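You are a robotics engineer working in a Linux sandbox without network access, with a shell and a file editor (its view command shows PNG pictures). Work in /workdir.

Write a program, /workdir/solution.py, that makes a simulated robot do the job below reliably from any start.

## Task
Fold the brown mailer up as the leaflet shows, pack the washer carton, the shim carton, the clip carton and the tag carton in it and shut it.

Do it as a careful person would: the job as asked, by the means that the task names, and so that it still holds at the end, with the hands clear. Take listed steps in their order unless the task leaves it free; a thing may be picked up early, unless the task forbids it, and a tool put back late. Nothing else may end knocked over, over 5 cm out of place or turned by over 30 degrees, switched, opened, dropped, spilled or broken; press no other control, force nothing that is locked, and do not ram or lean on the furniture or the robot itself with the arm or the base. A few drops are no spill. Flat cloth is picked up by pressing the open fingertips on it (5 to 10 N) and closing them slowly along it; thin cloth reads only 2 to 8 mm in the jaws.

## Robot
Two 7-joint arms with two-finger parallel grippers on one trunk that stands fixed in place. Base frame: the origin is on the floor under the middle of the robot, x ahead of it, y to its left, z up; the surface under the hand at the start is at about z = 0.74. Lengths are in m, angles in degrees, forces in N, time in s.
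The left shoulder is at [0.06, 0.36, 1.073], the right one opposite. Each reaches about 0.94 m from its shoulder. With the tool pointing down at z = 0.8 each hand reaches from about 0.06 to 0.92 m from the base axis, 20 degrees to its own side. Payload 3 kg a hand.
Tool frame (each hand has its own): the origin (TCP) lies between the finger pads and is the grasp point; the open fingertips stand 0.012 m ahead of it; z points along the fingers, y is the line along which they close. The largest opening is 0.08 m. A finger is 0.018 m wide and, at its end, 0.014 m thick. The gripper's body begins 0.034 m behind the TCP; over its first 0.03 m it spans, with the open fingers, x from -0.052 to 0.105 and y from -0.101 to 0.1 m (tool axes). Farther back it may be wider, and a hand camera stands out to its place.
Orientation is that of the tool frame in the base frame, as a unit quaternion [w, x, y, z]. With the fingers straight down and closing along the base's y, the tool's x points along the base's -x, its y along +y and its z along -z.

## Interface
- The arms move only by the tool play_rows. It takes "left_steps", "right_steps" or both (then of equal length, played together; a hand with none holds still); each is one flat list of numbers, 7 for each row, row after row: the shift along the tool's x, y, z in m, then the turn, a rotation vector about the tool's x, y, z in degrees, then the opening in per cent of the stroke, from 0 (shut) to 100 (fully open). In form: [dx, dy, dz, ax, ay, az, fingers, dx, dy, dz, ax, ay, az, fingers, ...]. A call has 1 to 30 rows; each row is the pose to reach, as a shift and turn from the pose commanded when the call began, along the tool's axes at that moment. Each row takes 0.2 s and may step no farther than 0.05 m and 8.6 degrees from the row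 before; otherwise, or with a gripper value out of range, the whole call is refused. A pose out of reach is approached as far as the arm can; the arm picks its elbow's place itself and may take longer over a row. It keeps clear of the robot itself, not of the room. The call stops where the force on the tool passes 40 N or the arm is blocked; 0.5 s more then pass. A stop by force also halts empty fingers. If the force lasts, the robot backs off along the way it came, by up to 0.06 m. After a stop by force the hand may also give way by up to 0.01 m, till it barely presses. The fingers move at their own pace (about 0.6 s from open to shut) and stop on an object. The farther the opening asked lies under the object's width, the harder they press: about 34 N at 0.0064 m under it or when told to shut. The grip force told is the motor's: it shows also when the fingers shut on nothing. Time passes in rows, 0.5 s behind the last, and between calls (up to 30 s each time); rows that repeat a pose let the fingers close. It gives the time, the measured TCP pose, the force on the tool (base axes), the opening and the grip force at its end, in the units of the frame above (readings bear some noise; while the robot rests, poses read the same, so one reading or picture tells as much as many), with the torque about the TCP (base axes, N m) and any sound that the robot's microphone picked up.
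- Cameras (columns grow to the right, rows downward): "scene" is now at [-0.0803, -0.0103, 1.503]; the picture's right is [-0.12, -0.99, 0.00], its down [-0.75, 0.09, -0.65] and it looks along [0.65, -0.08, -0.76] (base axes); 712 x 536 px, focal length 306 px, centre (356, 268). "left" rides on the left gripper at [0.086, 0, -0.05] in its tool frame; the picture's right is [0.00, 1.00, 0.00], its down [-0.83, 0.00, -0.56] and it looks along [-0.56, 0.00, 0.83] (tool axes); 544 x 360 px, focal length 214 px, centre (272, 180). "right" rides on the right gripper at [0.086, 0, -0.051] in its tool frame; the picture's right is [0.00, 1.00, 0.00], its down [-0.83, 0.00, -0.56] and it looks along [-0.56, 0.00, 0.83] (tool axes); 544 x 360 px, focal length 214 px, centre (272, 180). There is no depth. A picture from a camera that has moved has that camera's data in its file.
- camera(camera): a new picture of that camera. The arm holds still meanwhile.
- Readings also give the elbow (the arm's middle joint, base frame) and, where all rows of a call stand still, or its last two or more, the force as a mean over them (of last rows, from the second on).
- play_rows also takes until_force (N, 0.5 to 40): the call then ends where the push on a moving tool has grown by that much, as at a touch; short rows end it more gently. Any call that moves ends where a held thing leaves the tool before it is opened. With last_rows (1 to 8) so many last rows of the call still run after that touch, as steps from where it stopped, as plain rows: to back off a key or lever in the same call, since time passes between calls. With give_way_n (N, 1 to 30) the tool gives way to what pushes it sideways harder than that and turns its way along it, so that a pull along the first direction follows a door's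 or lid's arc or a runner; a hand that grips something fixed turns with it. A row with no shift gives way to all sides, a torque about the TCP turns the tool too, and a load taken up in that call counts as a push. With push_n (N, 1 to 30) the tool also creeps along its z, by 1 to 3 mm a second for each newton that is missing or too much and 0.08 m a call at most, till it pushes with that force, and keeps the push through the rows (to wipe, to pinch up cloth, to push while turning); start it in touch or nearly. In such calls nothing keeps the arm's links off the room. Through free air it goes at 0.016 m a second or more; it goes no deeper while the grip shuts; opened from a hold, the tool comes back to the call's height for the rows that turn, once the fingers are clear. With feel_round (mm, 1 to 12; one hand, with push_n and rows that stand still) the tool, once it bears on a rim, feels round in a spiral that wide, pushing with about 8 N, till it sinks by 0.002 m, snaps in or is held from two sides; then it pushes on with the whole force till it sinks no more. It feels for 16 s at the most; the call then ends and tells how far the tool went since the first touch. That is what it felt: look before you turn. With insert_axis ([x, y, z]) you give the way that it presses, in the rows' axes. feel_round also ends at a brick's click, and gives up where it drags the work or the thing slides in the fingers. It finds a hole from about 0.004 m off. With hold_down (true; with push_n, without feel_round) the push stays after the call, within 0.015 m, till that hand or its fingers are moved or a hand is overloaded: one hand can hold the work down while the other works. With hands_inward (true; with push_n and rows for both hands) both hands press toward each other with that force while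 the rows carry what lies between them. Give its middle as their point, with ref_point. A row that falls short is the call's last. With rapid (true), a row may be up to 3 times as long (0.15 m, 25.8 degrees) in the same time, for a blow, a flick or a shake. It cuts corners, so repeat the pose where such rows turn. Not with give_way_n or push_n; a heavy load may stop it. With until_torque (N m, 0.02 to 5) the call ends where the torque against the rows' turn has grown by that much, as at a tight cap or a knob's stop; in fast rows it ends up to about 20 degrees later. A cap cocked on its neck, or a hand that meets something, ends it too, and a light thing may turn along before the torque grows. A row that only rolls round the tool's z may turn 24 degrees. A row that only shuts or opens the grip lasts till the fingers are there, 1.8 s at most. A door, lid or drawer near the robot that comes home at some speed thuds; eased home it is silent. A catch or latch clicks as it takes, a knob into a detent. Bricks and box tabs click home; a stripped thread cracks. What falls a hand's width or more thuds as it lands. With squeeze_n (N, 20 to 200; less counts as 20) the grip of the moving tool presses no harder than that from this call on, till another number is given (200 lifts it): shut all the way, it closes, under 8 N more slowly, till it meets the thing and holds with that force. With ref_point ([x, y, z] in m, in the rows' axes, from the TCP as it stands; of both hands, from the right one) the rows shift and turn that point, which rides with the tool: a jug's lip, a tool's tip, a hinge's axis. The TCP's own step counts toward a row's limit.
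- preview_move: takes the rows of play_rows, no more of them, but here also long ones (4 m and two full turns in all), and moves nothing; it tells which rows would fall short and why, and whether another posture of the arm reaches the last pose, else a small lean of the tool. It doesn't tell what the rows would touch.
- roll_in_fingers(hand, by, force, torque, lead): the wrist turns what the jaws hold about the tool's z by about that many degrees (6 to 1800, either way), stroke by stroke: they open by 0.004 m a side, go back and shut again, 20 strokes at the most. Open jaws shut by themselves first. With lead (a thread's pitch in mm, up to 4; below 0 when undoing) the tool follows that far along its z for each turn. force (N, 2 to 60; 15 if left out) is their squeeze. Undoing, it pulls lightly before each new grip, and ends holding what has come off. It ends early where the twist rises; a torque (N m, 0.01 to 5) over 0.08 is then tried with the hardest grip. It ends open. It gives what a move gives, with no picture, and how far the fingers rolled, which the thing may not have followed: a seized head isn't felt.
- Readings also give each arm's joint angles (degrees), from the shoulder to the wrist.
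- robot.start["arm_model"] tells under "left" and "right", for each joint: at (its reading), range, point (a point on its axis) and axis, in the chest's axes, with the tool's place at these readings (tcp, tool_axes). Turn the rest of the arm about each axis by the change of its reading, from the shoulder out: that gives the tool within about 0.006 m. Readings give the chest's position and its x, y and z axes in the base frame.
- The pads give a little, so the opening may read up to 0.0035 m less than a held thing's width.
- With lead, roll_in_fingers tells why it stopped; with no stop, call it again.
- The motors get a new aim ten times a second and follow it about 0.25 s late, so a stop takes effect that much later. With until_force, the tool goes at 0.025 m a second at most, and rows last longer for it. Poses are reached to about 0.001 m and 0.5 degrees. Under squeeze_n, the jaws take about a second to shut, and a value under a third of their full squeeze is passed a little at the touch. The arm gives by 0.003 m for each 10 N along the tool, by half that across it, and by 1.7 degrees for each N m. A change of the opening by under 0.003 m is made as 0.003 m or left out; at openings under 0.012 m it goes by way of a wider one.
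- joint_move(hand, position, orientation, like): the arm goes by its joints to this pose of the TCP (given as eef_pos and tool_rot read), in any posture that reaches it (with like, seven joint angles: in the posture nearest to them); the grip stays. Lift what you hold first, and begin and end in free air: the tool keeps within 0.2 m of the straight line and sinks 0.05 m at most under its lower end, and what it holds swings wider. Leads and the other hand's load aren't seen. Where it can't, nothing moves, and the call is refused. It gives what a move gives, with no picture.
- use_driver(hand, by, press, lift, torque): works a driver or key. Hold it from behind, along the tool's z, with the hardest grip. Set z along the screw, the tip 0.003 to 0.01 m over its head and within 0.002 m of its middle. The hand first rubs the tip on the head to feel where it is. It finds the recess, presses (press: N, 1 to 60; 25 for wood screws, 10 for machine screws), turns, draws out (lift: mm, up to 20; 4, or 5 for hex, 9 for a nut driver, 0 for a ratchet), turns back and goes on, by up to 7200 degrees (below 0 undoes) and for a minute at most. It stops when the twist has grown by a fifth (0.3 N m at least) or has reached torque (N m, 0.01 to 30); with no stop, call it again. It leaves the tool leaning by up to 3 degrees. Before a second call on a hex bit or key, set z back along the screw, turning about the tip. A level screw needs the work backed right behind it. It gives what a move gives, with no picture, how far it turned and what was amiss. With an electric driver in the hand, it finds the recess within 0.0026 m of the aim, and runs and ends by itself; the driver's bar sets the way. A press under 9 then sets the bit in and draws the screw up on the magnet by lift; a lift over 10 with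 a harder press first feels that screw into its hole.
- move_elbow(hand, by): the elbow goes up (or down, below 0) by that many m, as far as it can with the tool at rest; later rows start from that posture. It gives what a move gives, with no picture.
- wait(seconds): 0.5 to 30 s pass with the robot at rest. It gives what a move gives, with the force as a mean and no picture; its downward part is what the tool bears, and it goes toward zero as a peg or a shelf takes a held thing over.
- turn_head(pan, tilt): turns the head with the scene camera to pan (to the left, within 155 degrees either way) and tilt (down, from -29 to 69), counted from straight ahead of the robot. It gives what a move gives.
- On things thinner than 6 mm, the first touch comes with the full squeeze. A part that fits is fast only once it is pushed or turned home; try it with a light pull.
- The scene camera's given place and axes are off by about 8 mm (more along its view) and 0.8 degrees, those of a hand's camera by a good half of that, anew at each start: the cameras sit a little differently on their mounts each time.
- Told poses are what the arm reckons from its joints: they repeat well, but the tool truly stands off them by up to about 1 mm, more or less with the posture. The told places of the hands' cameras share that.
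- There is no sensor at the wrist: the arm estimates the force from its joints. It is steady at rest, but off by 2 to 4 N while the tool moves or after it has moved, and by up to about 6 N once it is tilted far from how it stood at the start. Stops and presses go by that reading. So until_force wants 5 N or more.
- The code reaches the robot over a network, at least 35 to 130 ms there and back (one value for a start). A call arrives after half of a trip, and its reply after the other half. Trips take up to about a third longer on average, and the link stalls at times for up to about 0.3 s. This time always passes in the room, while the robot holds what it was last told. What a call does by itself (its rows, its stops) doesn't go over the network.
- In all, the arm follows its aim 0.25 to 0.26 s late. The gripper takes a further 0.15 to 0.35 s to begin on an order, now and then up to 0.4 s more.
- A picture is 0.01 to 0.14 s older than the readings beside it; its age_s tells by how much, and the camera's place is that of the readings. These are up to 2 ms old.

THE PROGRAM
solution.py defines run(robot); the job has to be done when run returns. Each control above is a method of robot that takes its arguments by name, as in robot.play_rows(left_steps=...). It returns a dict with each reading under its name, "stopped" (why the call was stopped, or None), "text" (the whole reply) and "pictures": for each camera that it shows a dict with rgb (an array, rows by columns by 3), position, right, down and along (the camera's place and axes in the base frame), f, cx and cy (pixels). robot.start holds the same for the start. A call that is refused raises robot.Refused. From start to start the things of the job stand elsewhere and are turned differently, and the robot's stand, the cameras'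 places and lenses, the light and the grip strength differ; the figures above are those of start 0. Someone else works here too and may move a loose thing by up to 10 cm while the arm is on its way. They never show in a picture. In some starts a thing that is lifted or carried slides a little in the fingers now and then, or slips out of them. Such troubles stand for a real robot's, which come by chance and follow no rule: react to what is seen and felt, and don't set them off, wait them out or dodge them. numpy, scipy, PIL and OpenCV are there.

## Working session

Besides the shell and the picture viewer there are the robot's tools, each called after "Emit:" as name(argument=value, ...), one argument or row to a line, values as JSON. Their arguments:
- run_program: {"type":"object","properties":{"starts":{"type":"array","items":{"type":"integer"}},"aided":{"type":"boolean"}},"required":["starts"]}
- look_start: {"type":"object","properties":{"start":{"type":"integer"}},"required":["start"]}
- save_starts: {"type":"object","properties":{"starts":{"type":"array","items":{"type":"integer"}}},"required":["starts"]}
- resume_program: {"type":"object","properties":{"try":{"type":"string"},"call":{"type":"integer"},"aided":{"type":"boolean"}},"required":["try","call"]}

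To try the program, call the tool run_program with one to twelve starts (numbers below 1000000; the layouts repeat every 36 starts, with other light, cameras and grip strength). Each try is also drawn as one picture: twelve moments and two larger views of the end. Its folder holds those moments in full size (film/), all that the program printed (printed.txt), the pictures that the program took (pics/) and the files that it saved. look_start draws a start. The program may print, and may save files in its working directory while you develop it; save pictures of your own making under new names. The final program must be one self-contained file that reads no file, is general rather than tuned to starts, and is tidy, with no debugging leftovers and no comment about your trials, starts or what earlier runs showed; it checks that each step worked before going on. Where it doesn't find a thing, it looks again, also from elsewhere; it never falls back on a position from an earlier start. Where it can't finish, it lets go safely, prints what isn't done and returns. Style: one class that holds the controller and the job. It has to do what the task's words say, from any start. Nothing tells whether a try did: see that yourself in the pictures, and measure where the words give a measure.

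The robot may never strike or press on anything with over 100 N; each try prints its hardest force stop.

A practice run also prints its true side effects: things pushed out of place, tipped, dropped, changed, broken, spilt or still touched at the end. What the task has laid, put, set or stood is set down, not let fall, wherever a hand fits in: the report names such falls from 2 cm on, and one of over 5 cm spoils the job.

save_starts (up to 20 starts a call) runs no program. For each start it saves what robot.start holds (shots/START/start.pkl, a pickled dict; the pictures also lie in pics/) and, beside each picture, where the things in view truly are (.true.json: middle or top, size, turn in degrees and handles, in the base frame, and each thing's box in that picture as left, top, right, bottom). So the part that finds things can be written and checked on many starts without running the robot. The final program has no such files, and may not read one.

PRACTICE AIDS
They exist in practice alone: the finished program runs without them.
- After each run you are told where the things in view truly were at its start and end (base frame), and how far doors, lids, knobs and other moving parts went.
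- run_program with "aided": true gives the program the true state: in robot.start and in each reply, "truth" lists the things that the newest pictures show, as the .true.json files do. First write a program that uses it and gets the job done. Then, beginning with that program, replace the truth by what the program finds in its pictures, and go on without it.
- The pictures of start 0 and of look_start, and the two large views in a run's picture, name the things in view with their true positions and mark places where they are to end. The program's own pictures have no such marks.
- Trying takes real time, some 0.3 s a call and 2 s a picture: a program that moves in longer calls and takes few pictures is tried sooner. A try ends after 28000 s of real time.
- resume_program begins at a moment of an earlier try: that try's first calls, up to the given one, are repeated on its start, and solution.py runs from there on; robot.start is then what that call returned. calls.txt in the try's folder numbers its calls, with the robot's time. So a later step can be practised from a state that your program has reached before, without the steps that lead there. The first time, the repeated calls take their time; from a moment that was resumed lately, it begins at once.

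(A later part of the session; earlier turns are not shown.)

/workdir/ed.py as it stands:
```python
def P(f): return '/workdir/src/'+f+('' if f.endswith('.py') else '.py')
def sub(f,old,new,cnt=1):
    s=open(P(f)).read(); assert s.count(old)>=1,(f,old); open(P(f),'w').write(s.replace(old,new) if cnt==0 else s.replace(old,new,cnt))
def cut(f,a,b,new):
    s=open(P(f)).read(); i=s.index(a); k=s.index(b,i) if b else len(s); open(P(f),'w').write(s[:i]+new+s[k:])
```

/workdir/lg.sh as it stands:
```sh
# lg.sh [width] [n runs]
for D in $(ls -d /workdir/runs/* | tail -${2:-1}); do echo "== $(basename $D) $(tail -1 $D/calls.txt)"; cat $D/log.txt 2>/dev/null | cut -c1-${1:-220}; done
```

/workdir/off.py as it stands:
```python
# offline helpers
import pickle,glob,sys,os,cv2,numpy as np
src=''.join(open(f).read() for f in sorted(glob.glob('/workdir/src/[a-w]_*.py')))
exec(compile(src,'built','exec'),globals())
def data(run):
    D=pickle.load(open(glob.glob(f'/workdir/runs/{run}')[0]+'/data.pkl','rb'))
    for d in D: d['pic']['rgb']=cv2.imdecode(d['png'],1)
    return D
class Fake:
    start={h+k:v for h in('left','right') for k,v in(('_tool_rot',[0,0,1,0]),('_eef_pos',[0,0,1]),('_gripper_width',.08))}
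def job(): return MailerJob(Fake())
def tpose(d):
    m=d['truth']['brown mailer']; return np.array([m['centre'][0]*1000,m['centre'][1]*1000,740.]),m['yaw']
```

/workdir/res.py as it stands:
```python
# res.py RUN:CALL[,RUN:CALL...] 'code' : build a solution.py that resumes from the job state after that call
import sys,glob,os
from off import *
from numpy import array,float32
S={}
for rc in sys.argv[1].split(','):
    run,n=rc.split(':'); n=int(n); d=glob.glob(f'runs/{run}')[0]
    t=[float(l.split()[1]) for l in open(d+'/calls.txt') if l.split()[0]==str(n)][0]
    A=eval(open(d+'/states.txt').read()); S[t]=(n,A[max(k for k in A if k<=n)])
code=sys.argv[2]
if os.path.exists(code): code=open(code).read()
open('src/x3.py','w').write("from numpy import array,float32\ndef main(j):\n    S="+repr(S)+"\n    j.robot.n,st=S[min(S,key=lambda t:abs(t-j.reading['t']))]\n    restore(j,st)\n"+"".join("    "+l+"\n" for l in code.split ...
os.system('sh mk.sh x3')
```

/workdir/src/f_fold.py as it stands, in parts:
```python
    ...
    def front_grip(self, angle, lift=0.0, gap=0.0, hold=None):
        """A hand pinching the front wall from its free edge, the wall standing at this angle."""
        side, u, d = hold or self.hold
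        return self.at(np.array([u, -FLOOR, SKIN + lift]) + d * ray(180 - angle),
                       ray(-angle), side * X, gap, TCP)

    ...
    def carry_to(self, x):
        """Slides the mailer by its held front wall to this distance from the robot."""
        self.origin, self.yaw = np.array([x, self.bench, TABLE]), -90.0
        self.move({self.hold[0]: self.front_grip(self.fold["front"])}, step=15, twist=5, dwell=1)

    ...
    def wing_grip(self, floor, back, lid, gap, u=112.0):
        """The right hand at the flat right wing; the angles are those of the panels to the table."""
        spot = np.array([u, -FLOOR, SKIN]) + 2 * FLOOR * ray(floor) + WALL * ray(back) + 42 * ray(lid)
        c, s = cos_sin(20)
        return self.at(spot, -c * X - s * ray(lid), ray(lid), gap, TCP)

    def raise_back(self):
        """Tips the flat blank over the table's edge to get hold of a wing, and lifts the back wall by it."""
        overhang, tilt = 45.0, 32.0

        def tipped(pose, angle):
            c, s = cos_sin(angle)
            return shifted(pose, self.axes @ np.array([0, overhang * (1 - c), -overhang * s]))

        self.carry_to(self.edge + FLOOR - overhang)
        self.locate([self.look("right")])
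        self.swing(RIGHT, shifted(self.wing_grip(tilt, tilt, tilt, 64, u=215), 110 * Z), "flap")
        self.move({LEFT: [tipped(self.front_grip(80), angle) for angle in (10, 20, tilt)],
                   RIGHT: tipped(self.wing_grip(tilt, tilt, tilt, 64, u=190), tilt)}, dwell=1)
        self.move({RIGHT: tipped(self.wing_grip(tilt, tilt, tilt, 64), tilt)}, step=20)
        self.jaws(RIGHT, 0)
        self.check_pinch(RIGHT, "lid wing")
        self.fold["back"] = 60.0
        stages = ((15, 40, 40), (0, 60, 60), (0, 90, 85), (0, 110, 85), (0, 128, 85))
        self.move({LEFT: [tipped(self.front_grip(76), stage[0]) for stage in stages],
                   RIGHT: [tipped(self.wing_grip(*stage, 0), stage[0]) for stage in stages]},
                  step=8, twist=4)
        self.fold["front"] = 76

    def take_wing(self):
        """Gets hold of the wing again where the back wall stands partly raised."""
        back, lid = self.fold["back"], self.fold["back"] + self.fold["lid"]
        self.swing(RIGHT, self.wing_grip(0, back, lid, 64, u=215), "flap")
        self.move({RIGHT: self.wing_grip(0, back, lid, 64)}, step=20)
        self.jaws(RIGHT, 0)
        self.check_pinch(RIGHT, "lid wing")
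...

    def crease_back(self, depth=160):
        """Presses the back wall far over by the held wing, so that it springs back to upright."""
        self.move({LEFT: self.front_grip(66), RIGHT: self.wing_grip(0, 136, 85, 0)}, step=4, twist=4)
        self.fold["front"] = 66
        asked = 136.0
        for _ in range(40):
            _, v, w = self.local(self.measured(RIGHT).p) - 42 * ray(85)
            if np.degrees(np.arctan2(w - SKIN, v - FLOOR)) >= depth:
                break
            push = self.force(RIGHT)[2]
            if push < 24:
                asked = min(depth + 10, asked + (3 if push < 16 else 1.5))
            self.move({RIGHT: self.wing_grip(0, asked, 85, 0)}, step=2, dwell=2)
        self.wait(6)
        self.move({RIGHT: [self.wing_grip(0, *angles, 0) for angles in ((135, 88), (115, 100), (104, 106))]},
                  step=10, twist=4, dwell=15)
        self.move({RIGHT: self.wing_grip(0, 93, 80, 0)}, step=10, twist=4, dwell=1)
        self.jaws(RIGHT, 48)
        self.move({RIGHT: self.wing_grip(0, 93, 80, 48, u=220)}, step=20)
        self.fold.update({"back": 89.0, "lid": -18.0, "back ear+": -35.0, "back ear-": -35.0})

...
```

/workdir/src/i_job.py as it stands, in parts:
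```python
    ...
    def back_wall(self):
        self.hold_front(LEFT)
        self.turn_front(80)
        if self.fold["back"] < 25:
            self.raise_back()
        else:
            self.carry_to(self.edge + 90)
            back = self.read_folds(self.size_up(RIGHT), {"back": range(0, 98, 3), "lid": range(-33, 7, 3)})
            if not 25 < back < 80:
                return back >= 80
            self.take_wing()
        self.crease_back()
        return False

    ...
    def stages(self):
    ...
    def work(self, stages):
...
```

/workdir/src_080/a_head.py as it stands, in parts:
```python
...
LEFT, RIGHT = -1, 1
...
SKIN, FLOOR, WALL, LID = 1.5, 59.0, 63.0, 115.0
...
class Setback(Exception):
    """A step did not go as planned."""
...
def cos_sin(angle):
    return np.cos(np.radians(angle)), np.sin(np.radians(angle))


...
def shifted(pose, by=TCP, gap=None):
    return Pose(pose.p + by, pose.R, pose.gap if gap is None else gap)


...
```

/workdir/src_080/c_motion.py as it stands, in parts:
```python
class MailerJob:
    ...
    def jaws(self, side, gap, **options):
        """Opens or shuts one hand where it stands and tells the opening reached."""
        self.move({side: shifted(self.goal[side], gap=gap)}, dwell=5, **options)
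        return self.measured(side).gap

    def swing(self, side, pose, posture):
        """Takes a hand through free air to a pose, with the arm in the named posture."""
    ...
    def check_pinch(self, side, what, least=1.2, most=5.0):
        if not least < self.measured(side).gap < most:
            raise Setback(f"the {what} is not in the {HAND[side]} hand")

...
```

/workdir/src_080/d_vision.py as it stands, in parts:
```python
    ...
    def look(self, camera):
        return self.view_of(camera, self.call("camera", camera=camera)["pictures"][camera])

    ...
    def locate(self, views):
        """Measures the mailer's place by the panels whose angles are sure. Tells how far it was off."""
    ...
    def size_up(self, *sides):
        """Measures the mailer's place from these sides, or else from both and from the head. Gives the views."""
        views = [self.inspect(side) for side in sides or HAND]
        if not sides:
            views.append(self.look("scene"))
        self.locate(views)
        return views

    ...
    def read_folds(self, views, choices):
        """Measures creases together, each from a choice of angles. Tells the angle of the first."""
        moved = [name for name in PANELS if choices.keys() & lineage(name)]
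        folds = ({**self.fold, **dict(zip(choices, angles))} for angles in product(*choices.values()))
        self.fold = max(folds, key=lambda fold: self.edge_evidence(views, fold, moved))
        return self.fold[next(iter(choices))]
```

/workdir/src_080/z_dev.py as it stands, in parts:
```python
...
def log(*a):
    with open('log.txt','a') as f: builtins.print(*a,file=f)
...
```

```bash
cd /workdir && cat > r3.txt <<'E'
j.k=2; mv=j.move; cnt={}
def slip(h,up):
    j.jaws(h,12)
    if up: mv({h:shifted(j.goal[h],up*Z)})
    j.jaws(h,0)
def move(*a,**k):
    r=mv(*a,**k); f=sys._getframe(1).f_code.co_name; key=(j.k,f); cnt[key]=n=cnt.get(key,0)+1
    if key+(n,) in((2,'crease_back',1),(4,'lock_side',4),(6,'roll_side',3),(5,'fold_ear',2)): raise Setback('injected')
    if key+(n,)==(3,'fold_ear',5): log('inject lose'); slip(LEFT,35)
    if key+(n,) in((4,'raise_side',1),(6,'raise_side',1)): log('inject slip'); slip(j.hold[0],0)
    return r
j.move=move
j.work(j.stages()[2:8])
E
python3 res.py 082_start135:120 r3.txt
```

```text
(no output)
```

Emit:
resume_program(
  try="082_start135",
  call=120,
  aided=true,
)

```text
start 135: the program ran to its end; ended at 439 s after 133 calls; force stops 7, the hardest at 47 N; side effects: none; picture: runs/086_start135/film.png
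truly, at the start (base frame, m): brown mailer middle [0.479, 0.005, 0.741], turned -97.0 degrees; washer carton middle [0.428, 0.274, 0.749], turned 67.0 degrees; brown mailer inside top [0.483, 0.005, 0.743], turned -97.0 degrees; shim carton middle [0.64, 0.198, 0.749], turned 5.0 degrees; clip carton middle [0.438, -0.313, 0.749], turned -136.0 degrees; tag carton middle [0.613, -0.329, 0.749], turned 90.0 degrees; brown mailer right inner wall middle [0.454, -0.192, 0.741], turned to 0.0 degrees (shut 90.0, open 0.0); brown mailer right back ear middle [0.552, -0.126, 0.741], turned to 0.0 degrees (shut 90.0, open 0.0); brown mailer right wall top middle [0.458, -0.158, 0.741], turned to 0.0 degrees (shut 90.0, open 0.0); brown mailer right outer wall middle [0.462, -0.124, 0.741], turned to -0.0 degrees (shut 90.0, open 0.0); brown mailer right lid wing middle [0.644, -0.127, 0.741], turned to 0.0 degrees (shut 90.0, open 0.0); brown mailer left inner wall middle [0.505, 0.203, 0.741], turned to 0.0 degrees (shut 90.0, open 0.0); brown mailer left back ear middle [0.583, 0.114, 0.741], turned to 0.0 degrees (shut 90.0, open 0.0); brown mailer left wall top middle [0.5, 0.169, 0.741], turned to 0.0 degrees (shut 90.0, open 0.0); brown mailer right front ear middle [0.375, -0.103, 0.741], turned to -0.0 degrees (shut 90.0, open 0.0); brown mailer left outer wall middle [0.496, 0.134, 0.741], turned to -0.0 degrees (shut 90.0, open 0.0)
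truly, at the end (base frame, m): brown mailer middle [0.44, -0.001, 0.741], turned -90.0 degrees; washer carton middle [0.477, 0.332, 0.749], turned 0.0 degrees; brown mailer inside top [0.444, -0.001, 0.743], turned -90.0 degrees; shim carton middle [0.66, 0.197, 0.749], turned 0.0 degrees; clip carton middle [0.44, -0.332, 0.749], turned -180.0 degrees; tag carton middle [0.614, -0.361, 0.749], turned 154.0 degrees; knurled nut middle [0.488, -0.415, 0.749], turned -90.0 degrees; thick washer middle [0.488, -0.485, 0.744], turned -90.0 degrees; clamp strap middle [0.563, -0.45, 0.746], turned -90.0 degrees; brown mailer right inner wall middle [0.44, -0.2, 0.742], turned to 0.0 degrees (shut 90.0, open 0.0); brown mailer left inner wall middle [0.441, 0.198, 0.742], turned to -0.0 degrees (shut 90.0, open 0.0); brown mailer right wall top middle [0.44, -0.166, 0.742], turned to -0.0 degrees (shut 90.0, open 0.0); brown mailer left wall top middle [0.441, 0.164, 0.742], turned to -0.0 degrees (shut 90.0, open 0.0); brown mailer right front ear middle [0.373, -0.122, 0.77], turned to 0.0 degrees (shut 90.0, open 0.0); brown mailer left front ear middle [0.373, 0.12, 0.77], turned to 0.1 degrees (shut 90.0, open 0.0); tee bolt middle [0.648, -0.485, 0.776], turned -90.0 degrees
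truly, parts that move: brown mailer right inner wall turns from 90 (shut) to 0 (open) degrees: 0 at the start, 0 to 0 on the way, 0 at the end; brown mailer right back ear turns from 90 (shut) to 0 (open) degrees: 0 at the start, 0 to 0.4 on the way, 0.3 at the end; brown mailer right wall top turns from 90 (shut) to 0 (open) degrees: 0 at the start, 0 to 0 on the way, -0 at the end; brown mailer right outer wall turns from 90 (shut) to 0 (open) degrees: -0 at the start, -0 to 0.3 on the way, 0.1 at the end; brown mailer right lid wing turns from 90 (shut) to 0 (open) degrees: 0 at the start, -0.2 to 1.4 on the way, 1.2 at the end; brown mailer left inner wall turns from 90 (shut) to 0 (open) degrees: 0 at the start, 0 to 0 on the way, -0 at the end; brown mailer left back ear turns from 90 (shut) to 0 (open) degrees: 0 at the start, 0 to 0.4 on the way, 0.2 at the end; brown mailer left wall top turns from 90 (shut) to 0 (open) degrees: 0 at the start, 0 to 0 on the way, -0 at the end
```

```bash
cd /workdir && sh lg.sh 165 | grep -v "^     #" | head -90
```

```text
== 086_start135 253 438.7 s joint_move
   locate 2.4 bare/agree 0/158 err[-0.9, 1.2] -0.4
Setback: the lid wing is not in the right hand ['back_wall', 'raise_back', 'check_pinch']
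   locate 1.9 bare/agree 0/173 err[-0.5, 0.2] -0.2
242 #136 recover[]->None hold[-1.0, -55.1, 51.4] | m[-1, 0, 2] 0 t0 fw=80
   locate 1.1 bare/agree 0/169 err[-0.6, 0.2] -0.2
257 #144 raise_back[]->None hold[-1.0, -55.2, 51.2] | m[1, -4, 1] -1 t0 bw=121 fw=77 l=-35
Setback: injected ['back_wall', 'crease_back', 'move']
   locate 1.0 bare/agree 0/40 err[-1.1, 0.9] -0.4
272 #154 recover[]->None hold[-1.0, -55.1, 51.4] | m[2, -1, 2] 0 t0 bw=54 fw=76
   locate 1.3 bare/agree 0/48 err[-0.3, 0.5] -0.3
   read back=51/50 lid=-21/-17
   note #159 take_wing: {'stopped (right hand)': 'the force on the tool passed its limit at 40 N (the readings are from after the stop)'}
Setback: stopped (right hand): the force on the tool passed its limit at 40 N (the readings are from after the stop); the commanded pose is now the measured one ['ba
   locate 1.1 bare/agree 0/49 err[-0.4, -0.1] 0.5
296 #168 recover[]->None hold[-1.0, -54.6, 51.9] | m[0, -1, 2] -1 t1 bw=50 fw=79
   locate 1.1 bare/agree 0/47 err[-0.1, 0.9] -0.1
   read back=51/50 lid=-21/-17
   note #173 take_wing: {'stopped (right hand)': 'the force on the tool passed its limit at 40 N (the readings are from after the stop)'}
Setback: stopped (right hand): the force on the tool passed its limit at 40 N (the readings are from after the stop); the commanded pose is now the measured one ['ba
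   locate 0.5 bare/agree 0/53 err[-0.4, 1.1] -0.0
319 #182 recover[]->None hold[-1.0, -54.1, 52.2] | m[0, -1, 2] 0 t1 bw=50 fw=79
   locate 1.1 bare/agree 0/53 err[-0.3, 0.1] -0.1
   read back=51/50 lid=-21/-17
   note #188 take_wing: {'stopped in row 2 (right hand)': 'the force on the tool passed its limit at 43 N (the readings are from after the stop)'}
Setback: stopped in row 2 (right hand): the force on the tool passed its limit at 43 N (the readings are from after the stop); the commanded pose is now the measured
   locate 0.7 bare/agree 0/71 err[-0.3, -0.3] -0.1
344 #197 recover[]->None hold[-1.0, -53.9, 51.9] | m[0, 1, 2] 0 t1 bw=50 fw=79
   locate 1.5 bare/agree 0/68 err[-0.4, -0.4] -0.1
   read back=51/50 lid=-21/-17
   note #203 take_wing: {'stopped in row 2 (right hand)': 'the force on the tool passed its limit at 47 N (the readings are from after the stop)'}
Setback: stopped in row 2 (right hand): the force on the tool passed its limit at 47 N (the readings are from after the stop); the commanded pose is now the measured
   locate 0.3 bare/agree 0/67 err[-0.5, -0.4] -0.2
367 #212 recover[]->None hold[-1.0, -53.6, 52.0] | m[0, 0, 2] 0 t1 bw=50 fw=79
   locate 0.9 bare/agree 0/68 err[-0.6, 0.1] -0.1
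   read back=48/50 lid=-18/-17
   note #217 take_wing: {'stopped (right hand)': 'the force on the tool passed its limit at 40 N (the readings are from after the stop)'}
Setback: stopped (right hand): the force on the tool passed its limit at 40 N (the readings are from after the stop); the commanded pose is now the measured one ['ba
   locate 0.8 bare/agree 0/72 err[-1.0, -0.3] -0.1
391 #226 recover[]->None hold[-1.0, -53.0, 52.4] | m[1, 1, 2] 0 t0 bw=50 fw=79
   locate 1.2 bare/agree 0/68 err[-0.5, 0.4] -0.1
   read back=51/50 lid=-21/-17
   note #231 take_wing: {'stopped (right hand)': 'the force on the tool passed its limit at 40 N (the readings are from after the stop)'}
Setback: stopped (right hand): the force on the tool passed its limit at 40 N (the readings are from after the stop); the commanded pose is now the measured one ['ba
   locate 1.3 bare/agree 0/70 err[-0.4, 0.7] -0.2
413 #240 recover[]->None hold[-1.0, -53.1, 53.2] | m[1, 1, 2] 0 t0 bw=50 fw=79
   locate 1.5 bare/agree 0/71 err[-0.4, -0.3] -0.1
   read back=51/50 lid=-21/-17
   note #245 take_wing: {'stopped (right hand)': 'the force on the tool passed its limit at 40 N (the readings are from after the stop)'}
Setback: stopped (right hand): the force on the tool passed its limit at 40 N (the readings are from after the stop); the commanded pose is now the measured one ['ba
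STAGE 2 False #245
Not done: folding up the back wall; folding in the right ears; locking the right side wall; folding in the left ears; locking the left side wall; letting go of the b
```

```bash
cd /workdir && python3 - <<'E'
from ed import *
cut('f_fold','    def raise_back(self):','    def crease_back','''    def raise_back(self):
        """Tips the blank over the table's edge to get hold of a wing, and lifts the back wall by it."""
        overhang, tilt = 45.0, 32.0
        back, lid = self.fold["back"], self.fold["back"] + self.fold["lid"]

        def tipped(pose, angle):
            c, s = cos_sin(angle)
            return shifted(pose, self.axes @ np.array([0, overhang * (1 - c), -overhang * s]))

        def beside_wing(u):
            return tipped(self.wing_grip(tilt, tilt + back, tilt + lid, 64, u), tilt)

        self.carry_to(self.edge + FLOOR - overhang)
        self.locate([self.look("right")])
        self.swing(RIGHT, shifted(beside_wing(215), 86 * Z), "flap")
        self.move({LEFT: [tipped(self.front_grip(80), angle) for angle in (10, 20, tilt)], RIGHT: beside_wing(190)},
                  dwell=1)
        self.move({RIGHT: beside_wing(112)}, step=20)
        self.jaws(RIGHT, 0)
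        self.check_pinch(RIGHT, "lid wing")
        self.fold["back"] = 60.0
        stages = [np.maximum(stage, stage[0] + np.array([0, back, lid]))
                  for stage in ((15, 40, 40), (0, 60, 60), (0, 90, 85), (0, 110, 85), (0, 128, 85))]
        self.move({LEFT: [tipped(self.front_grip(76), stage[0]) for stage in stages],
                   RIGHT: [tipped(self.wing_grip(*stage, 0), stage[0]) for stage in stages]},
                  step=8, twist=4)
        self.fold["front"] = 76

''')
cut('i_job','        if self.fold["back"] < 25:','        self.crease_back()','''        if self.fold["back"]:
            self.carry_to(self.edge + 90)
            if self.read_folds(self.size_up(RIGHT), {"back": range(0, 98, 3), "lid": range(-33, 7, 3)}) >= 80:
                return True
        self.raise_back()
''')
sub('z_dev',' take_wing','')
E
python3 res.py 082_start135:120 r3.txt
```

```text
(no output)
```

Emit:
resume_program(
  try="082_start135",
  call=120,
  aided=true,
)

```text
start 135: the program ran to its end; ended at 848 s after 348 calls; force stops 1, the hardest at 46 N; side effects: none; picture: runs/087_start135/film.png
truly, at the start (base frame, m): brown mailer middle [0.479, 0.005, 0.741], turned -97.0 degrees; washer carton middle [0.428, 0.274, 0.749], turned 67.0 degrees; brown mailer inside top [0.483, 0.005, 0.743], turned -97.0 degrees; shim carton middle [0.64, 0.198, 0.749], turned 5.0 degrees; clip carton middle [0.438, -0.313, 0.749], turned -136.0 degrees; tag carton middle [0.613, -0.329, 0.749], turned 90.0 degrees; brown mailer right inner wall middle [0.454, -0.192, 0.741], turned to 0.0 degrees (shut 90.0, open 0.0); brown mailer right back ear middle [0.552, -0.126, 0.741], turned to 0.0 degrees (shut 90.0, open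 0.0); brown mailer right wall top middle [0.458, -0.158, 0.741], turned to 0.0 degrees (shut 90.0, open 0.0); brown mailer right outer wall middle [0.462, -0.124, 0.741], turned to -0.0 degrees (shut 90.0, open 0.0); brown mailer right lid wing middle [0.644, -0.127, 0.741], turned to 0.0 degrees (shut 90.0, open 0.0); brown mailer left inner wall middle [0.505, 0.203, 0.741], turned to 0.0 degrees (shut 90.0, open 0.0); brown mailer left back ear middle [0.583, 0.114, 0.741], turned to 0.0 degrees (shut 90.0, open 0.0); brown mailer left wall top middle [0.5, 0.169, 0.741], turned to 0.0 degrees (shut 90.0, open 0.0); brown mailer right front ear middle [0.375, -0.103, 0.741], turned to -0.0 degrees (shut 90.0, open 0.0); brown mailer left outer wall middle [0.496, 0.134, 0.741], turned to -0.0 degrees (shut 90.0, open 0.0)
truly, at the end (base frame, m): brown mailer middle [0.444, 0.0, 0.741], turned -89.0 degrees; washer carton middle [0.477, 0.332, 0.749], turned 0.0 degrees; brown mailer inside top [0.448, 0.0, 0.743], turned -89.0 degrees; shim carton middle [0.66, 0.197, 0.749], turned 0.0 degrees; clip carton middle [0.44, -0.332, 0.749], turned -180.0 degrees; tag carton middle [0.612, -0.332, 0.749], turned -180.0 degrees; knurled nut middle [0.488, -0.415, 0.749], turned -90.0 degrees; thick washer middle [0.488, -0.485, 0.744], turned -90.0 degrees; clamp strap middle [0.563, -0.45, 0.746], turned -90.0 degrees; brown mailer left lid wing middle [0.525, 0.111, 0.857], turned to 0.5 degrees (shut 90.0, open 0.0); brown mailer right lid wing middle [0.527, -0.11, 0.858], turned to 0.9 degrees (shut 90.0, open 0.0); brown mailer right wall top middle [0.444, -0.096, 0.805], turned to 87.4 degrees (shut 90.0, open 0.0); brown mailer left wall top middle [0.443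, 0.095, 0.805], turned to 88.1 degrees (shut 90.0, open 0.0); tee bolt middle [0.648, -0.485, 0.776], turned -90.0 degrees; heel block middle [0.648, -0.42, 0.75], turned -90.0 degrees; die holder middle [0.443, -0.66, 0.749], turned -90.0 degrees
truly, parts that move: brown mailer right inner wall turns from 90 (shut) to 0 (open) degrees: 0 at the start, 0 to 118.8 on the way, 91.9 at the end; brown mailer right back ear turns from 90 (shut) to 0 (open) degrees: 0 at the start, -65.6 to 153.1 on the way, 89.5 at the end; brown mailer right wall top turns from 90 (shut) to 0 (open) degrees: 0 at the start, 0 to 91.6 on the way, 87.4 at the end; brown mailer right outer wall turns from 90 (shut) to 0 (open) degrees: -0 at the start, -0 to 90.4 on the way, 89.6 at the end; brown mailer right lid wing turns from 90 (shut) to 0 (open) degrees: 0 at the start, -1.1 to 2.3 on the way, 0.9 at the end; brown mailer left inner wall turns from 90 (shut) to 0 (open) degrees: 0 at the start, 0 to 117.5 on the way, 91.3 at the end; brown mailer left back ear turns from 90 (shut) to 0 (open) degrees: 0 at the start, -36.2 to 154.7 on the way, 89.5 at the end; brown mailer left wall top turns from 90 (shut) to 0 (open) degrees: 0 at the start, -0.1 to 99.2 on the way, 88.1 at the end
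```

```bash
cd /workdir && sh lg.sh 300 | grep -v "^     #" | sed 's/the force on the tool //; s/ (the readings are from after the stop)//; s/; the commanded pose is now the measured one//' | cut -c1-160 | tail -n +6 | head -100
```

```text
   locate 1.5 bare/agree 0/171 err[-1.0, 0.3] -0.2
257 #144 raise_back[]->None hold[-1.0, -56.2, 50.4] | m[0, -3, 1] -1 t0 bw=122 fw=77 l=-36
Setback: injected ['back_wall', 'crease_back', 'move']
   locate 0.1 bare/agree 0/38 err[-1.1, 0.3] -0.2
271 #154 recover[]->None hold[-1.0, -55.8, 51.0] | m[1, 0, 2] 0 t0 bw=54 fw=76
   locate 0.9 bare/agree 0/50 err[-0.8, 0.2] -0.2
   read back=51/50 lid=-21/-19
   locate 3.1 bare/agree 0/30 err[-4.7, 0.9] -0.1
295 #165 raise_back[]->None hold[-1.0, -51.8, 50.1] | m[3, -1, 2] 0 t1 bw=123 fw=78 l=-39
331 #182 crease_back[]->None hold[-1.0, -51.8, 50.1] | m[5, 0, 2] 0 t1 bw=92 fw=67 rbe=-36
   locate 4.0 bare/agree 0/66 err[-1.0, 0.2] -0.0
   read back=87/85 lid=-24/-17
STAGE 2 True #187
   locate 1.1 bare/agree 0/57 err[-0.8, 1.2] -0.1
   read back ear+=-36/-36
   read front ear+=0/0
inject lose
369 #199 fold_ear[1, 1]->None hold[-1.0, -54.9, 49.5] | m[1, 5, 2] -1 t0 bw=86 fw=74 rbe=90
387 #205 fold_ear[1, -1]->None hold[-1.0, -54.9, 49.5] | m[-40, 52, 1] 7 t0 bw=84 fw=74 rbe=90
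   locate FAIL (np.int64(16), 18) err[40.2, -51.8] -7.1
Setback: the mailer is not where it should be ['ears', 'present', 'size_up', 'locate', 'locate']
   match 0.89
   locate 5.3 bare/agree 0/305 err[-0.5, 0.3] 0.2
416 #225 recover[]->None | m[0, 0, 1] -0 t0 lbe=-36 rbe=90
   locate 0.2 bare/agree 0/294 err[-0.5, 0.2] 0.2
   read front=74/74
   locate 1.9 bare/agree 0/55 err[-1.0, 0.6] -0.0
   locate 2.1 bare/agree 0/56 err[-0.6, 0.6] 0.0
   read back ear+=93/90
   read front ear+=3/1
454 #245 fold_ear[1, -1]->None hold[-1.0, -60.1, 53.3] | m[1, -1, 2] -0 t0 bw=82 fw=90 rbe=90 rfe=89
   locate 2.2 bare/agree 0/63 err[-0.9, 0.8] 0.0
   read back ear+=93/90
   read front ear+=90/89
STAGE 3 True #249
   locate 1.7 bare/agree 0/65 err[-0.8, 0.5] 0.0
inject slip
478 #260 raise_side[1]->None hold[-1.0, -60.1, 53.6] | m[0, 2, 2] -0 t0 bw=83 fw=90 lbe=-30 rfe=89
   read side+=42/84
Setback: injected ['side_wall', 'lock_side', 'move']
   locate 14.8 bare/agree 0/34 err[13.6, -1.0] -0.7
514 #280 recover[]->None hold[-1.0, -72.9, 51.9] | m[0, 0, 2] -0 t0 bw=84 fw=90 lbe=-30 rfe=89 rwt=48
   read side+=60/51
   note #287 lock_side: {'stopped in row 8 (right hand)': 'passed its limit at 46 N'}
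Setback: stopped in row 8 (right hand): passed its limit at 46 N ['side_wall', 'lock_side', 'move', 'move', 'move']
   locate 5.1 bare/agree 0/29 err[11.7, -2.0] -1.0
540 #295 recover[]->None hold[-1.0, -68.2, 51.2] | m[-14, 0, 2] -0 t0 bw=83 fw=90 lbe=-30 rfe=89 rwt=40
   read side+=60/51
   note #307 lock_side: {'heard': 'click, click'}
576 #313 lock_side[1]->True hold[-1.0, -68.2, 51.2] | m[-9, -1, 2] -0 t0 bw=88 fw=90 lbe=-30 riw=92 row=90 rwt=88
STAGE 4 True #313
   locate 9.9 bare/agree 0/61 err[0.3, 1.4] 0.5
   read back ear-=-30/-30
   read front ear-=0/0
Setback: injected ['ears', 'fold_ear', 'move']
   locate 1.8 bare/agree 0/63 err[0.4, 0.7] -0.1
614 #333 recover[]->None hold[1.0, 68.1, 51.4] | m[-1, 0, 2] 1 t0 bw=90 fw=90 l=-24 rbe=90 riw=92 row=90 rwt=88
   locate 1.3 bare/agree 0/67 err[0.1, 0.9] -0.2
   locate 0.8 bare/agree 0/42 err[-0.3, 0.9] 0.2
   read back ear-=48/48
   read front ear-=0/0
638 #345 fold_ear[-1, 1]->None hold[1.0, 68.4, 51.5] | m[0, -1, 2] -0 t0 fw=90 lbe=86 rbe=90 riw=92 row=90 rwt=88
656 #351 fold_ear[-1, -1]->None hold[1.0, 68.4, 51.5] | m[-1, -1, 2] -0 t0 fw=90 lbe=86 lfe=89 rbe=90 riw=92 row=90 rwt=88
   locate 0.7 bare/agree 0/76 err[1.0, 0.3] 0.3
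   read back ear-=84/86
   read front ear-=90/89
STAGE 5 True #355
   locate 0.5 bare/agree 0/71 err[0.8, 0.6] 0.4
inject slip
Setback: the front wall is not in the right hand ['side_wall', 'raise_side', 'check_pinch']
   match 0.91
   locate 2.0 bare/agree 0/428 err[-0.3, 1.0] 0.0
696 #379 recover[]->None | m[0, -1, 1] -0 t0 lbe=86 rbe=90 riw=92 row=90 rwt=88
   locate 0.3 bare/agree 0/415 err[-0.1, 1.2] 0.1
   read front=90/90
   locate 1.0 bare/agree 0/84 err[-0.1, 0.7] 0.3
724 #396 raise_side[-1]->None hold[1.0, 59.1, 54.3] | m[-1, 0, 2] -0 t0 bw=90 fw=90 lfe=89 rbe=90 riw=92 row=90 rwt=88
   read side-=42/84
Setback: injected ['side_wall', 'roll_side', 'move']
   locate FAIL (np.int64(0), 17) err[0.8, -0.3] 0.3
   match 0.81
   locate 5.9 bare/agree 0/274 err[-0.4, 2.1] -1.1
769 #425 recover[]->None | m[0, -2, 1] 1 t0 lbe=87 low=50 lwt=40 rbe=90 riw=92 row=90 rwt=88
   locate 1.9 bare/agree 0/267 err[-0.1, 1.3] -0.5
   read front=90/90
   read side-=93/50
   note #452 lock_side: {'heard': 'click, click'}
826 #456 lock_side[-1]->True hold[1.0, 60.0, 54.0] | m[1, 1, 2] 1 t0 bw=90 fw=90 liw=91 low=90 lwt=88 rbe=90 riw=92 row=90 rwt=87
STAGE 6 True #456
   locate 2.4 bare/agree 0/468 err[-0.1, 0.5] -0.4
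   read lid=-23/-25
STAGE 7 True #468
The mailer is packed and shut.
```

```bash
cd /workdir; ls; ls src; cat mk.sh 2>/dev/null || cat src/mk.sh; grep -n "confirm_place" -r src/*.py
```

```text
cal1.py
cal2.py
cm.py
dump.py
e1.py
e10.py
e11.py
e12.py
e13.py
e14.py
e15.py
e16.py
e17.py
e18.py
e19.py
e2.py
e20.py
e21.py
e22.py
e23.py
e24.py
e25.py
e26.py
e27.py
e28.py
e29.py
e3.py
e30.py
e31.py
e32.py
e4.py
e5.py
e6.py
e7.py
e8.py
e9.py
ed.py
ex.txt
fk1.py
kin.py
lay.png
lay.py
lg.sh
lib0.py
lint.py
lk.py
m1.png
m2.png
mk.sh
mont.py
off.py
ovl.py
p1.py
p2.py
p3.py
p4.py
p5.py
p6.py
p7.py
p8.py
park_sim.py
pics
r1.txt
r2.txt
r3.txt
res.py
runs
shots
shw.py
sm.py
sm.sh
solution.py
src
src_054
src_068
src_073
src_075
src_080
st1.py
st2.py
st3.py
start0
t1.py
t10.py
t11.py
t12.py
t13.py
t14.py
t15.py
t16.py
t17.py
t18.py
t19.py
t2.py
t20.py
t21.py
t22.py
t3.py
t4.py
t5.py
t6.py
t7.py
t8.py
t9.py
vis.py
a_head.py
b_model.py
c_motion.py
d_vision.py
e_survey.py
f_fold.py
g_pack.py
h_shut.py
i_job.py
x0.py
x1.py
x2.py
x3.py
z_dev.py
# sh mk.sh x0 = final build; any other xN = dev build
cd /workdir/src
if [ $1 = x0 ]; then python3 - <<'PY'
import glob,re
parts=[open(f).read().strip('\n') for f in sorted(glob.glob('[a-w]_*.py'))+['x0.py']]
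s=parts[0]
for p in parts[1:]: s+=('\n\n' if p.startswith(' ') else '\n\n\n')+p
open('../solution.py','w').write(s+'\n')
PY
else cat [a-w]_*.py | sed 's/^        if agreeing < 24/        self.bare = np.sum(blue(inside)), agreeing\n&/' | cat - z_dev.py $1.py > ../solution.py; fi
python3 -c "import ast;ast.parse(open('/workdir/solution.py').read())"
src/d_vision.py:84:    def confirm_place(self, views, within):
src/f_fold.py:17:        self.confirm_place([self.look(hand) for hand in HAND.values()], 5)
src/f_fold.py:58:        self.confirm_place([self.look("right")], 8)
src/g_pack.py:176:        self.confirm_place([self.look("scene")], 9)
src/i_job.py:160:                self.confirm_place([self.inspect(-self.hold[0])], 25)
```

```bash
cd /workdir/src; cat d_vision.py
```

```text
    # ------------------------------------------------------------------ seeing

    def look(self, camera):
        return self.view_of(camera, self.call("camera", camera=camera)["pictures"][camera])

    def view_of(self, camera, picture):
        """A picture as tones (warmth and greenness, counted from the card's, and brightness)."""
        smooth = cv2.GaussianBlur(picture["rgb"].astype(np.float32), (0, 0), 0.6)
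        red, green, blue = np.log(smooth + 4).transpose(2, 0, 1)
        tones = np.dstack([red - blue, 2 * green - red - blue, green]) - self.tint[camera]
        view = View(camera, 1000 * np.array(picture["position"]),
                    np.column_stack([picture[axis] for axis in ("right", "down", "along")]), picture["f"],
                    np.array([picture["cx"], picture["cy"]]) - 0.5, tones.astype(np.float32))
        return remounted(view, self.mount[camera])

    def across(self, view, points, out, offsets):
        """Pixels and normals of outline points, and the tones on short lines across the outline there."""
        pixels = project(view, self.world(points))
        normals = project(view, self.world(points + out)) - pixels
        normals /= np.linalg.norm(normals, axis=1, keepdims=True) + 1e-9
        return pixels, normals, sample(view.tones, pixels[:, None] + offsets[:, None] * normals[:, None])

    def outline_edges(self, view, reach, panels):
        """Pairs points of the mailer's outline with the nearest step from card to table in the view."""
        points, out = silhouette(self.local(view.eye), self.fold, panels)
        offsets = np.arange(-reach - 3, reach + 3.6, 0.5)
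        pixels, normals, tones = self.across(view, points, out, offsets)
        warmth = tones[..., 0]
        level = np.lib.stride_tricks.sliding_window_view(warmth, 3, axis=1).mean(axis=2)
        inside, outside = level[:, :-11], level[:, 11:]
        middle = (np.minimum(inside, 0.1) + outside) / 2
        before, after = warmth[:, 6:-7] - middle, warmth[:, 7:-6] - middle
        step = (before > 0) & (after <= 0) & (inside > -0.22) & (np.abs(outside - BLUE) < 0.18)
        spot = np.where(step, offsets[6:-7] + 0.5 * before / np.maximum(before - after, 1e-6), np.inf)
        spot = spot[np.arange(len(spot)), np.abs(spot).argmin(axis=1)]
        found = np.isfinite(spot)
        return points[found], normals[found], pixels[found] + spot[found, None] * normals[found]

    def fit_mailer(self, views, panels=tuple(PANELS), reaches=(14, 7, 3, 2), calibrate=False):
        """Fits the mailer's place to its outline in the views, and if asked the cameras' mounts too.

        Tells how many points of the outline then agree with each view.
        """
        cameras = sorted({view.camera for view in views}) if calibrate else []
        spread = np.array([MOUNT_SPREAD[camera == "scene"] for camera in cameras]).ravel()
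        guess = np.array([*self.origin[:2], self.yaw, *np.zeros(len(spread))])

        def seen(values):
            errors = dict(zip(cameras, values[3:].reshape(-1, 6)))
            return [remounted(view, errors[view.camera]) for view in views] if calibrate else views

        def misses(values):
            origin, axes = np.array([*values[:2], TABLE]), turn(Z, values[2])
            return [np.sum((project(view, points @ axes.T + origin) - targets) * normals, axis=1)
                    for view, (points, normals, targets) in zip(seen(values), pairs)]

        for reach in reaches:
            pairs = [self.outline_edges(view, reach, panels) for view in seen(guess)]
            last = guess[:3]
            guess = least_squares(
                lambda values: np.concatenate([*misses(values), values[3:] / spread, (values[:3] - last) / 10]),
                guess, loss="cauchy", f_scale=reach / 3).x
            self.origin, self.yaw = np.array([*guess[:2], TABLE]), guess[2]
        for camera, error in zip(cameras, guess[3:].reshape(-1, 6)):
            self.mount[camera] = self.mount[camera] + error
        return [int(np.sum(np.abs(miss) < 1.2)) for miss in misses(guess)]

    def locate(self, views):
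        """Measures the mailer's place by the panels whose angles are sure. Tells how far it was off."""
        origin, yaw = self.origin, self.yaw
        sure = {name for name, (R, _) in placings(self.fold).items() if R[2, 2] > 0.9999 or name in self.locked}
        agreeing = sum(self.fit_mailer(views, sure, reaches=(10, 5, 3, 2)))
        inside = np.concatenate([self.across(view, *silhouette(self.local(view.eye), self.fold, sure),
                                             np.array([-4.0]))[2][:, 0] for view in views])
        if agreeing < 24 or np.sum(blue(inside)) > agreeing / 5:
            self.origin, self.yaw = origin, yaw
            raise Setback("the mailer is not where it should be")
        if self.hold:
            self.check_pinch(self.hold[0], "front wall")
            u, v, w = self.local(self.measured(self.hold[0]).p)
            self.hold = (self.hold[0], u, np.hypot(v + FLOOR, w - SKIN) - 0.3)
        return np.linalg.norm(self.origin - origin) + 2 * abs(wrap(self.yaw - yaw))

    def confirm_place(self, views, within):
        """Checks by a coarser look that the mailer still lies where it was measured."""
        measured = self.origin, self.yaw
        if self.locate(views) > within:
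            raise Setback("the mailer has been moved")
        self.origin, self.yaw = measured

    def inspect(self, side):
        """Looks down at the mailer from one side."""
        self.lift_clear(side, 130)
        self.swing(side, self.flank(side, 225, 30, 170, self.goal[side].gap), "flank")
        return self.look(HAND[side])

    def size_up(self, *sides):
        """Measures the mailer's place from these sides, or else from both and from the head. Gives the views."""
        views = [self.inspect(side) for side in sides or HAND]
        if not sides:
            views.append(self.look("scene"))
        self.locate(views)
        return views

    def edge_evidence(self, views, fold, panels):
        """How well the rims of these panels, creased so, lie on edges in the views with card inside them."""
        placed, total = placings(fold), 0.0
        for view in views:
            points, out = visible_contour(self.local(view.eye), placed, panels)
            if len(points):
                tones = self.across(view, points, out, np.arange(-3.0, 3.1))[2]
                steps = np.linalg.norm((tones[:, 2:] - tones[:, :-2]) * EDGE_WEIGHTS, axis=2)
                total += np.nansum(np.minimum(steps, 1)[:, 1:4] @ (0.25, 0.5, 0.25) - 0.45 - (tones[:, 0, 0] < -0.3))
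        return total

    def read_folds(self, views, choices):
        """Measures creases together, each from a choice of angles. Tells the angle of the first."""
        moved = [name for name in PANELS if choices.keys() & lineage(name)]
        folds = ({**self.fold, **dict(zip(choices, angles))} for angles in product(*choices.values()))
        self.fold = max(folds, key=lambda fold: self.edge_evidence(views, fold, moved))
        return self.fold[next(iter(choices))]
```

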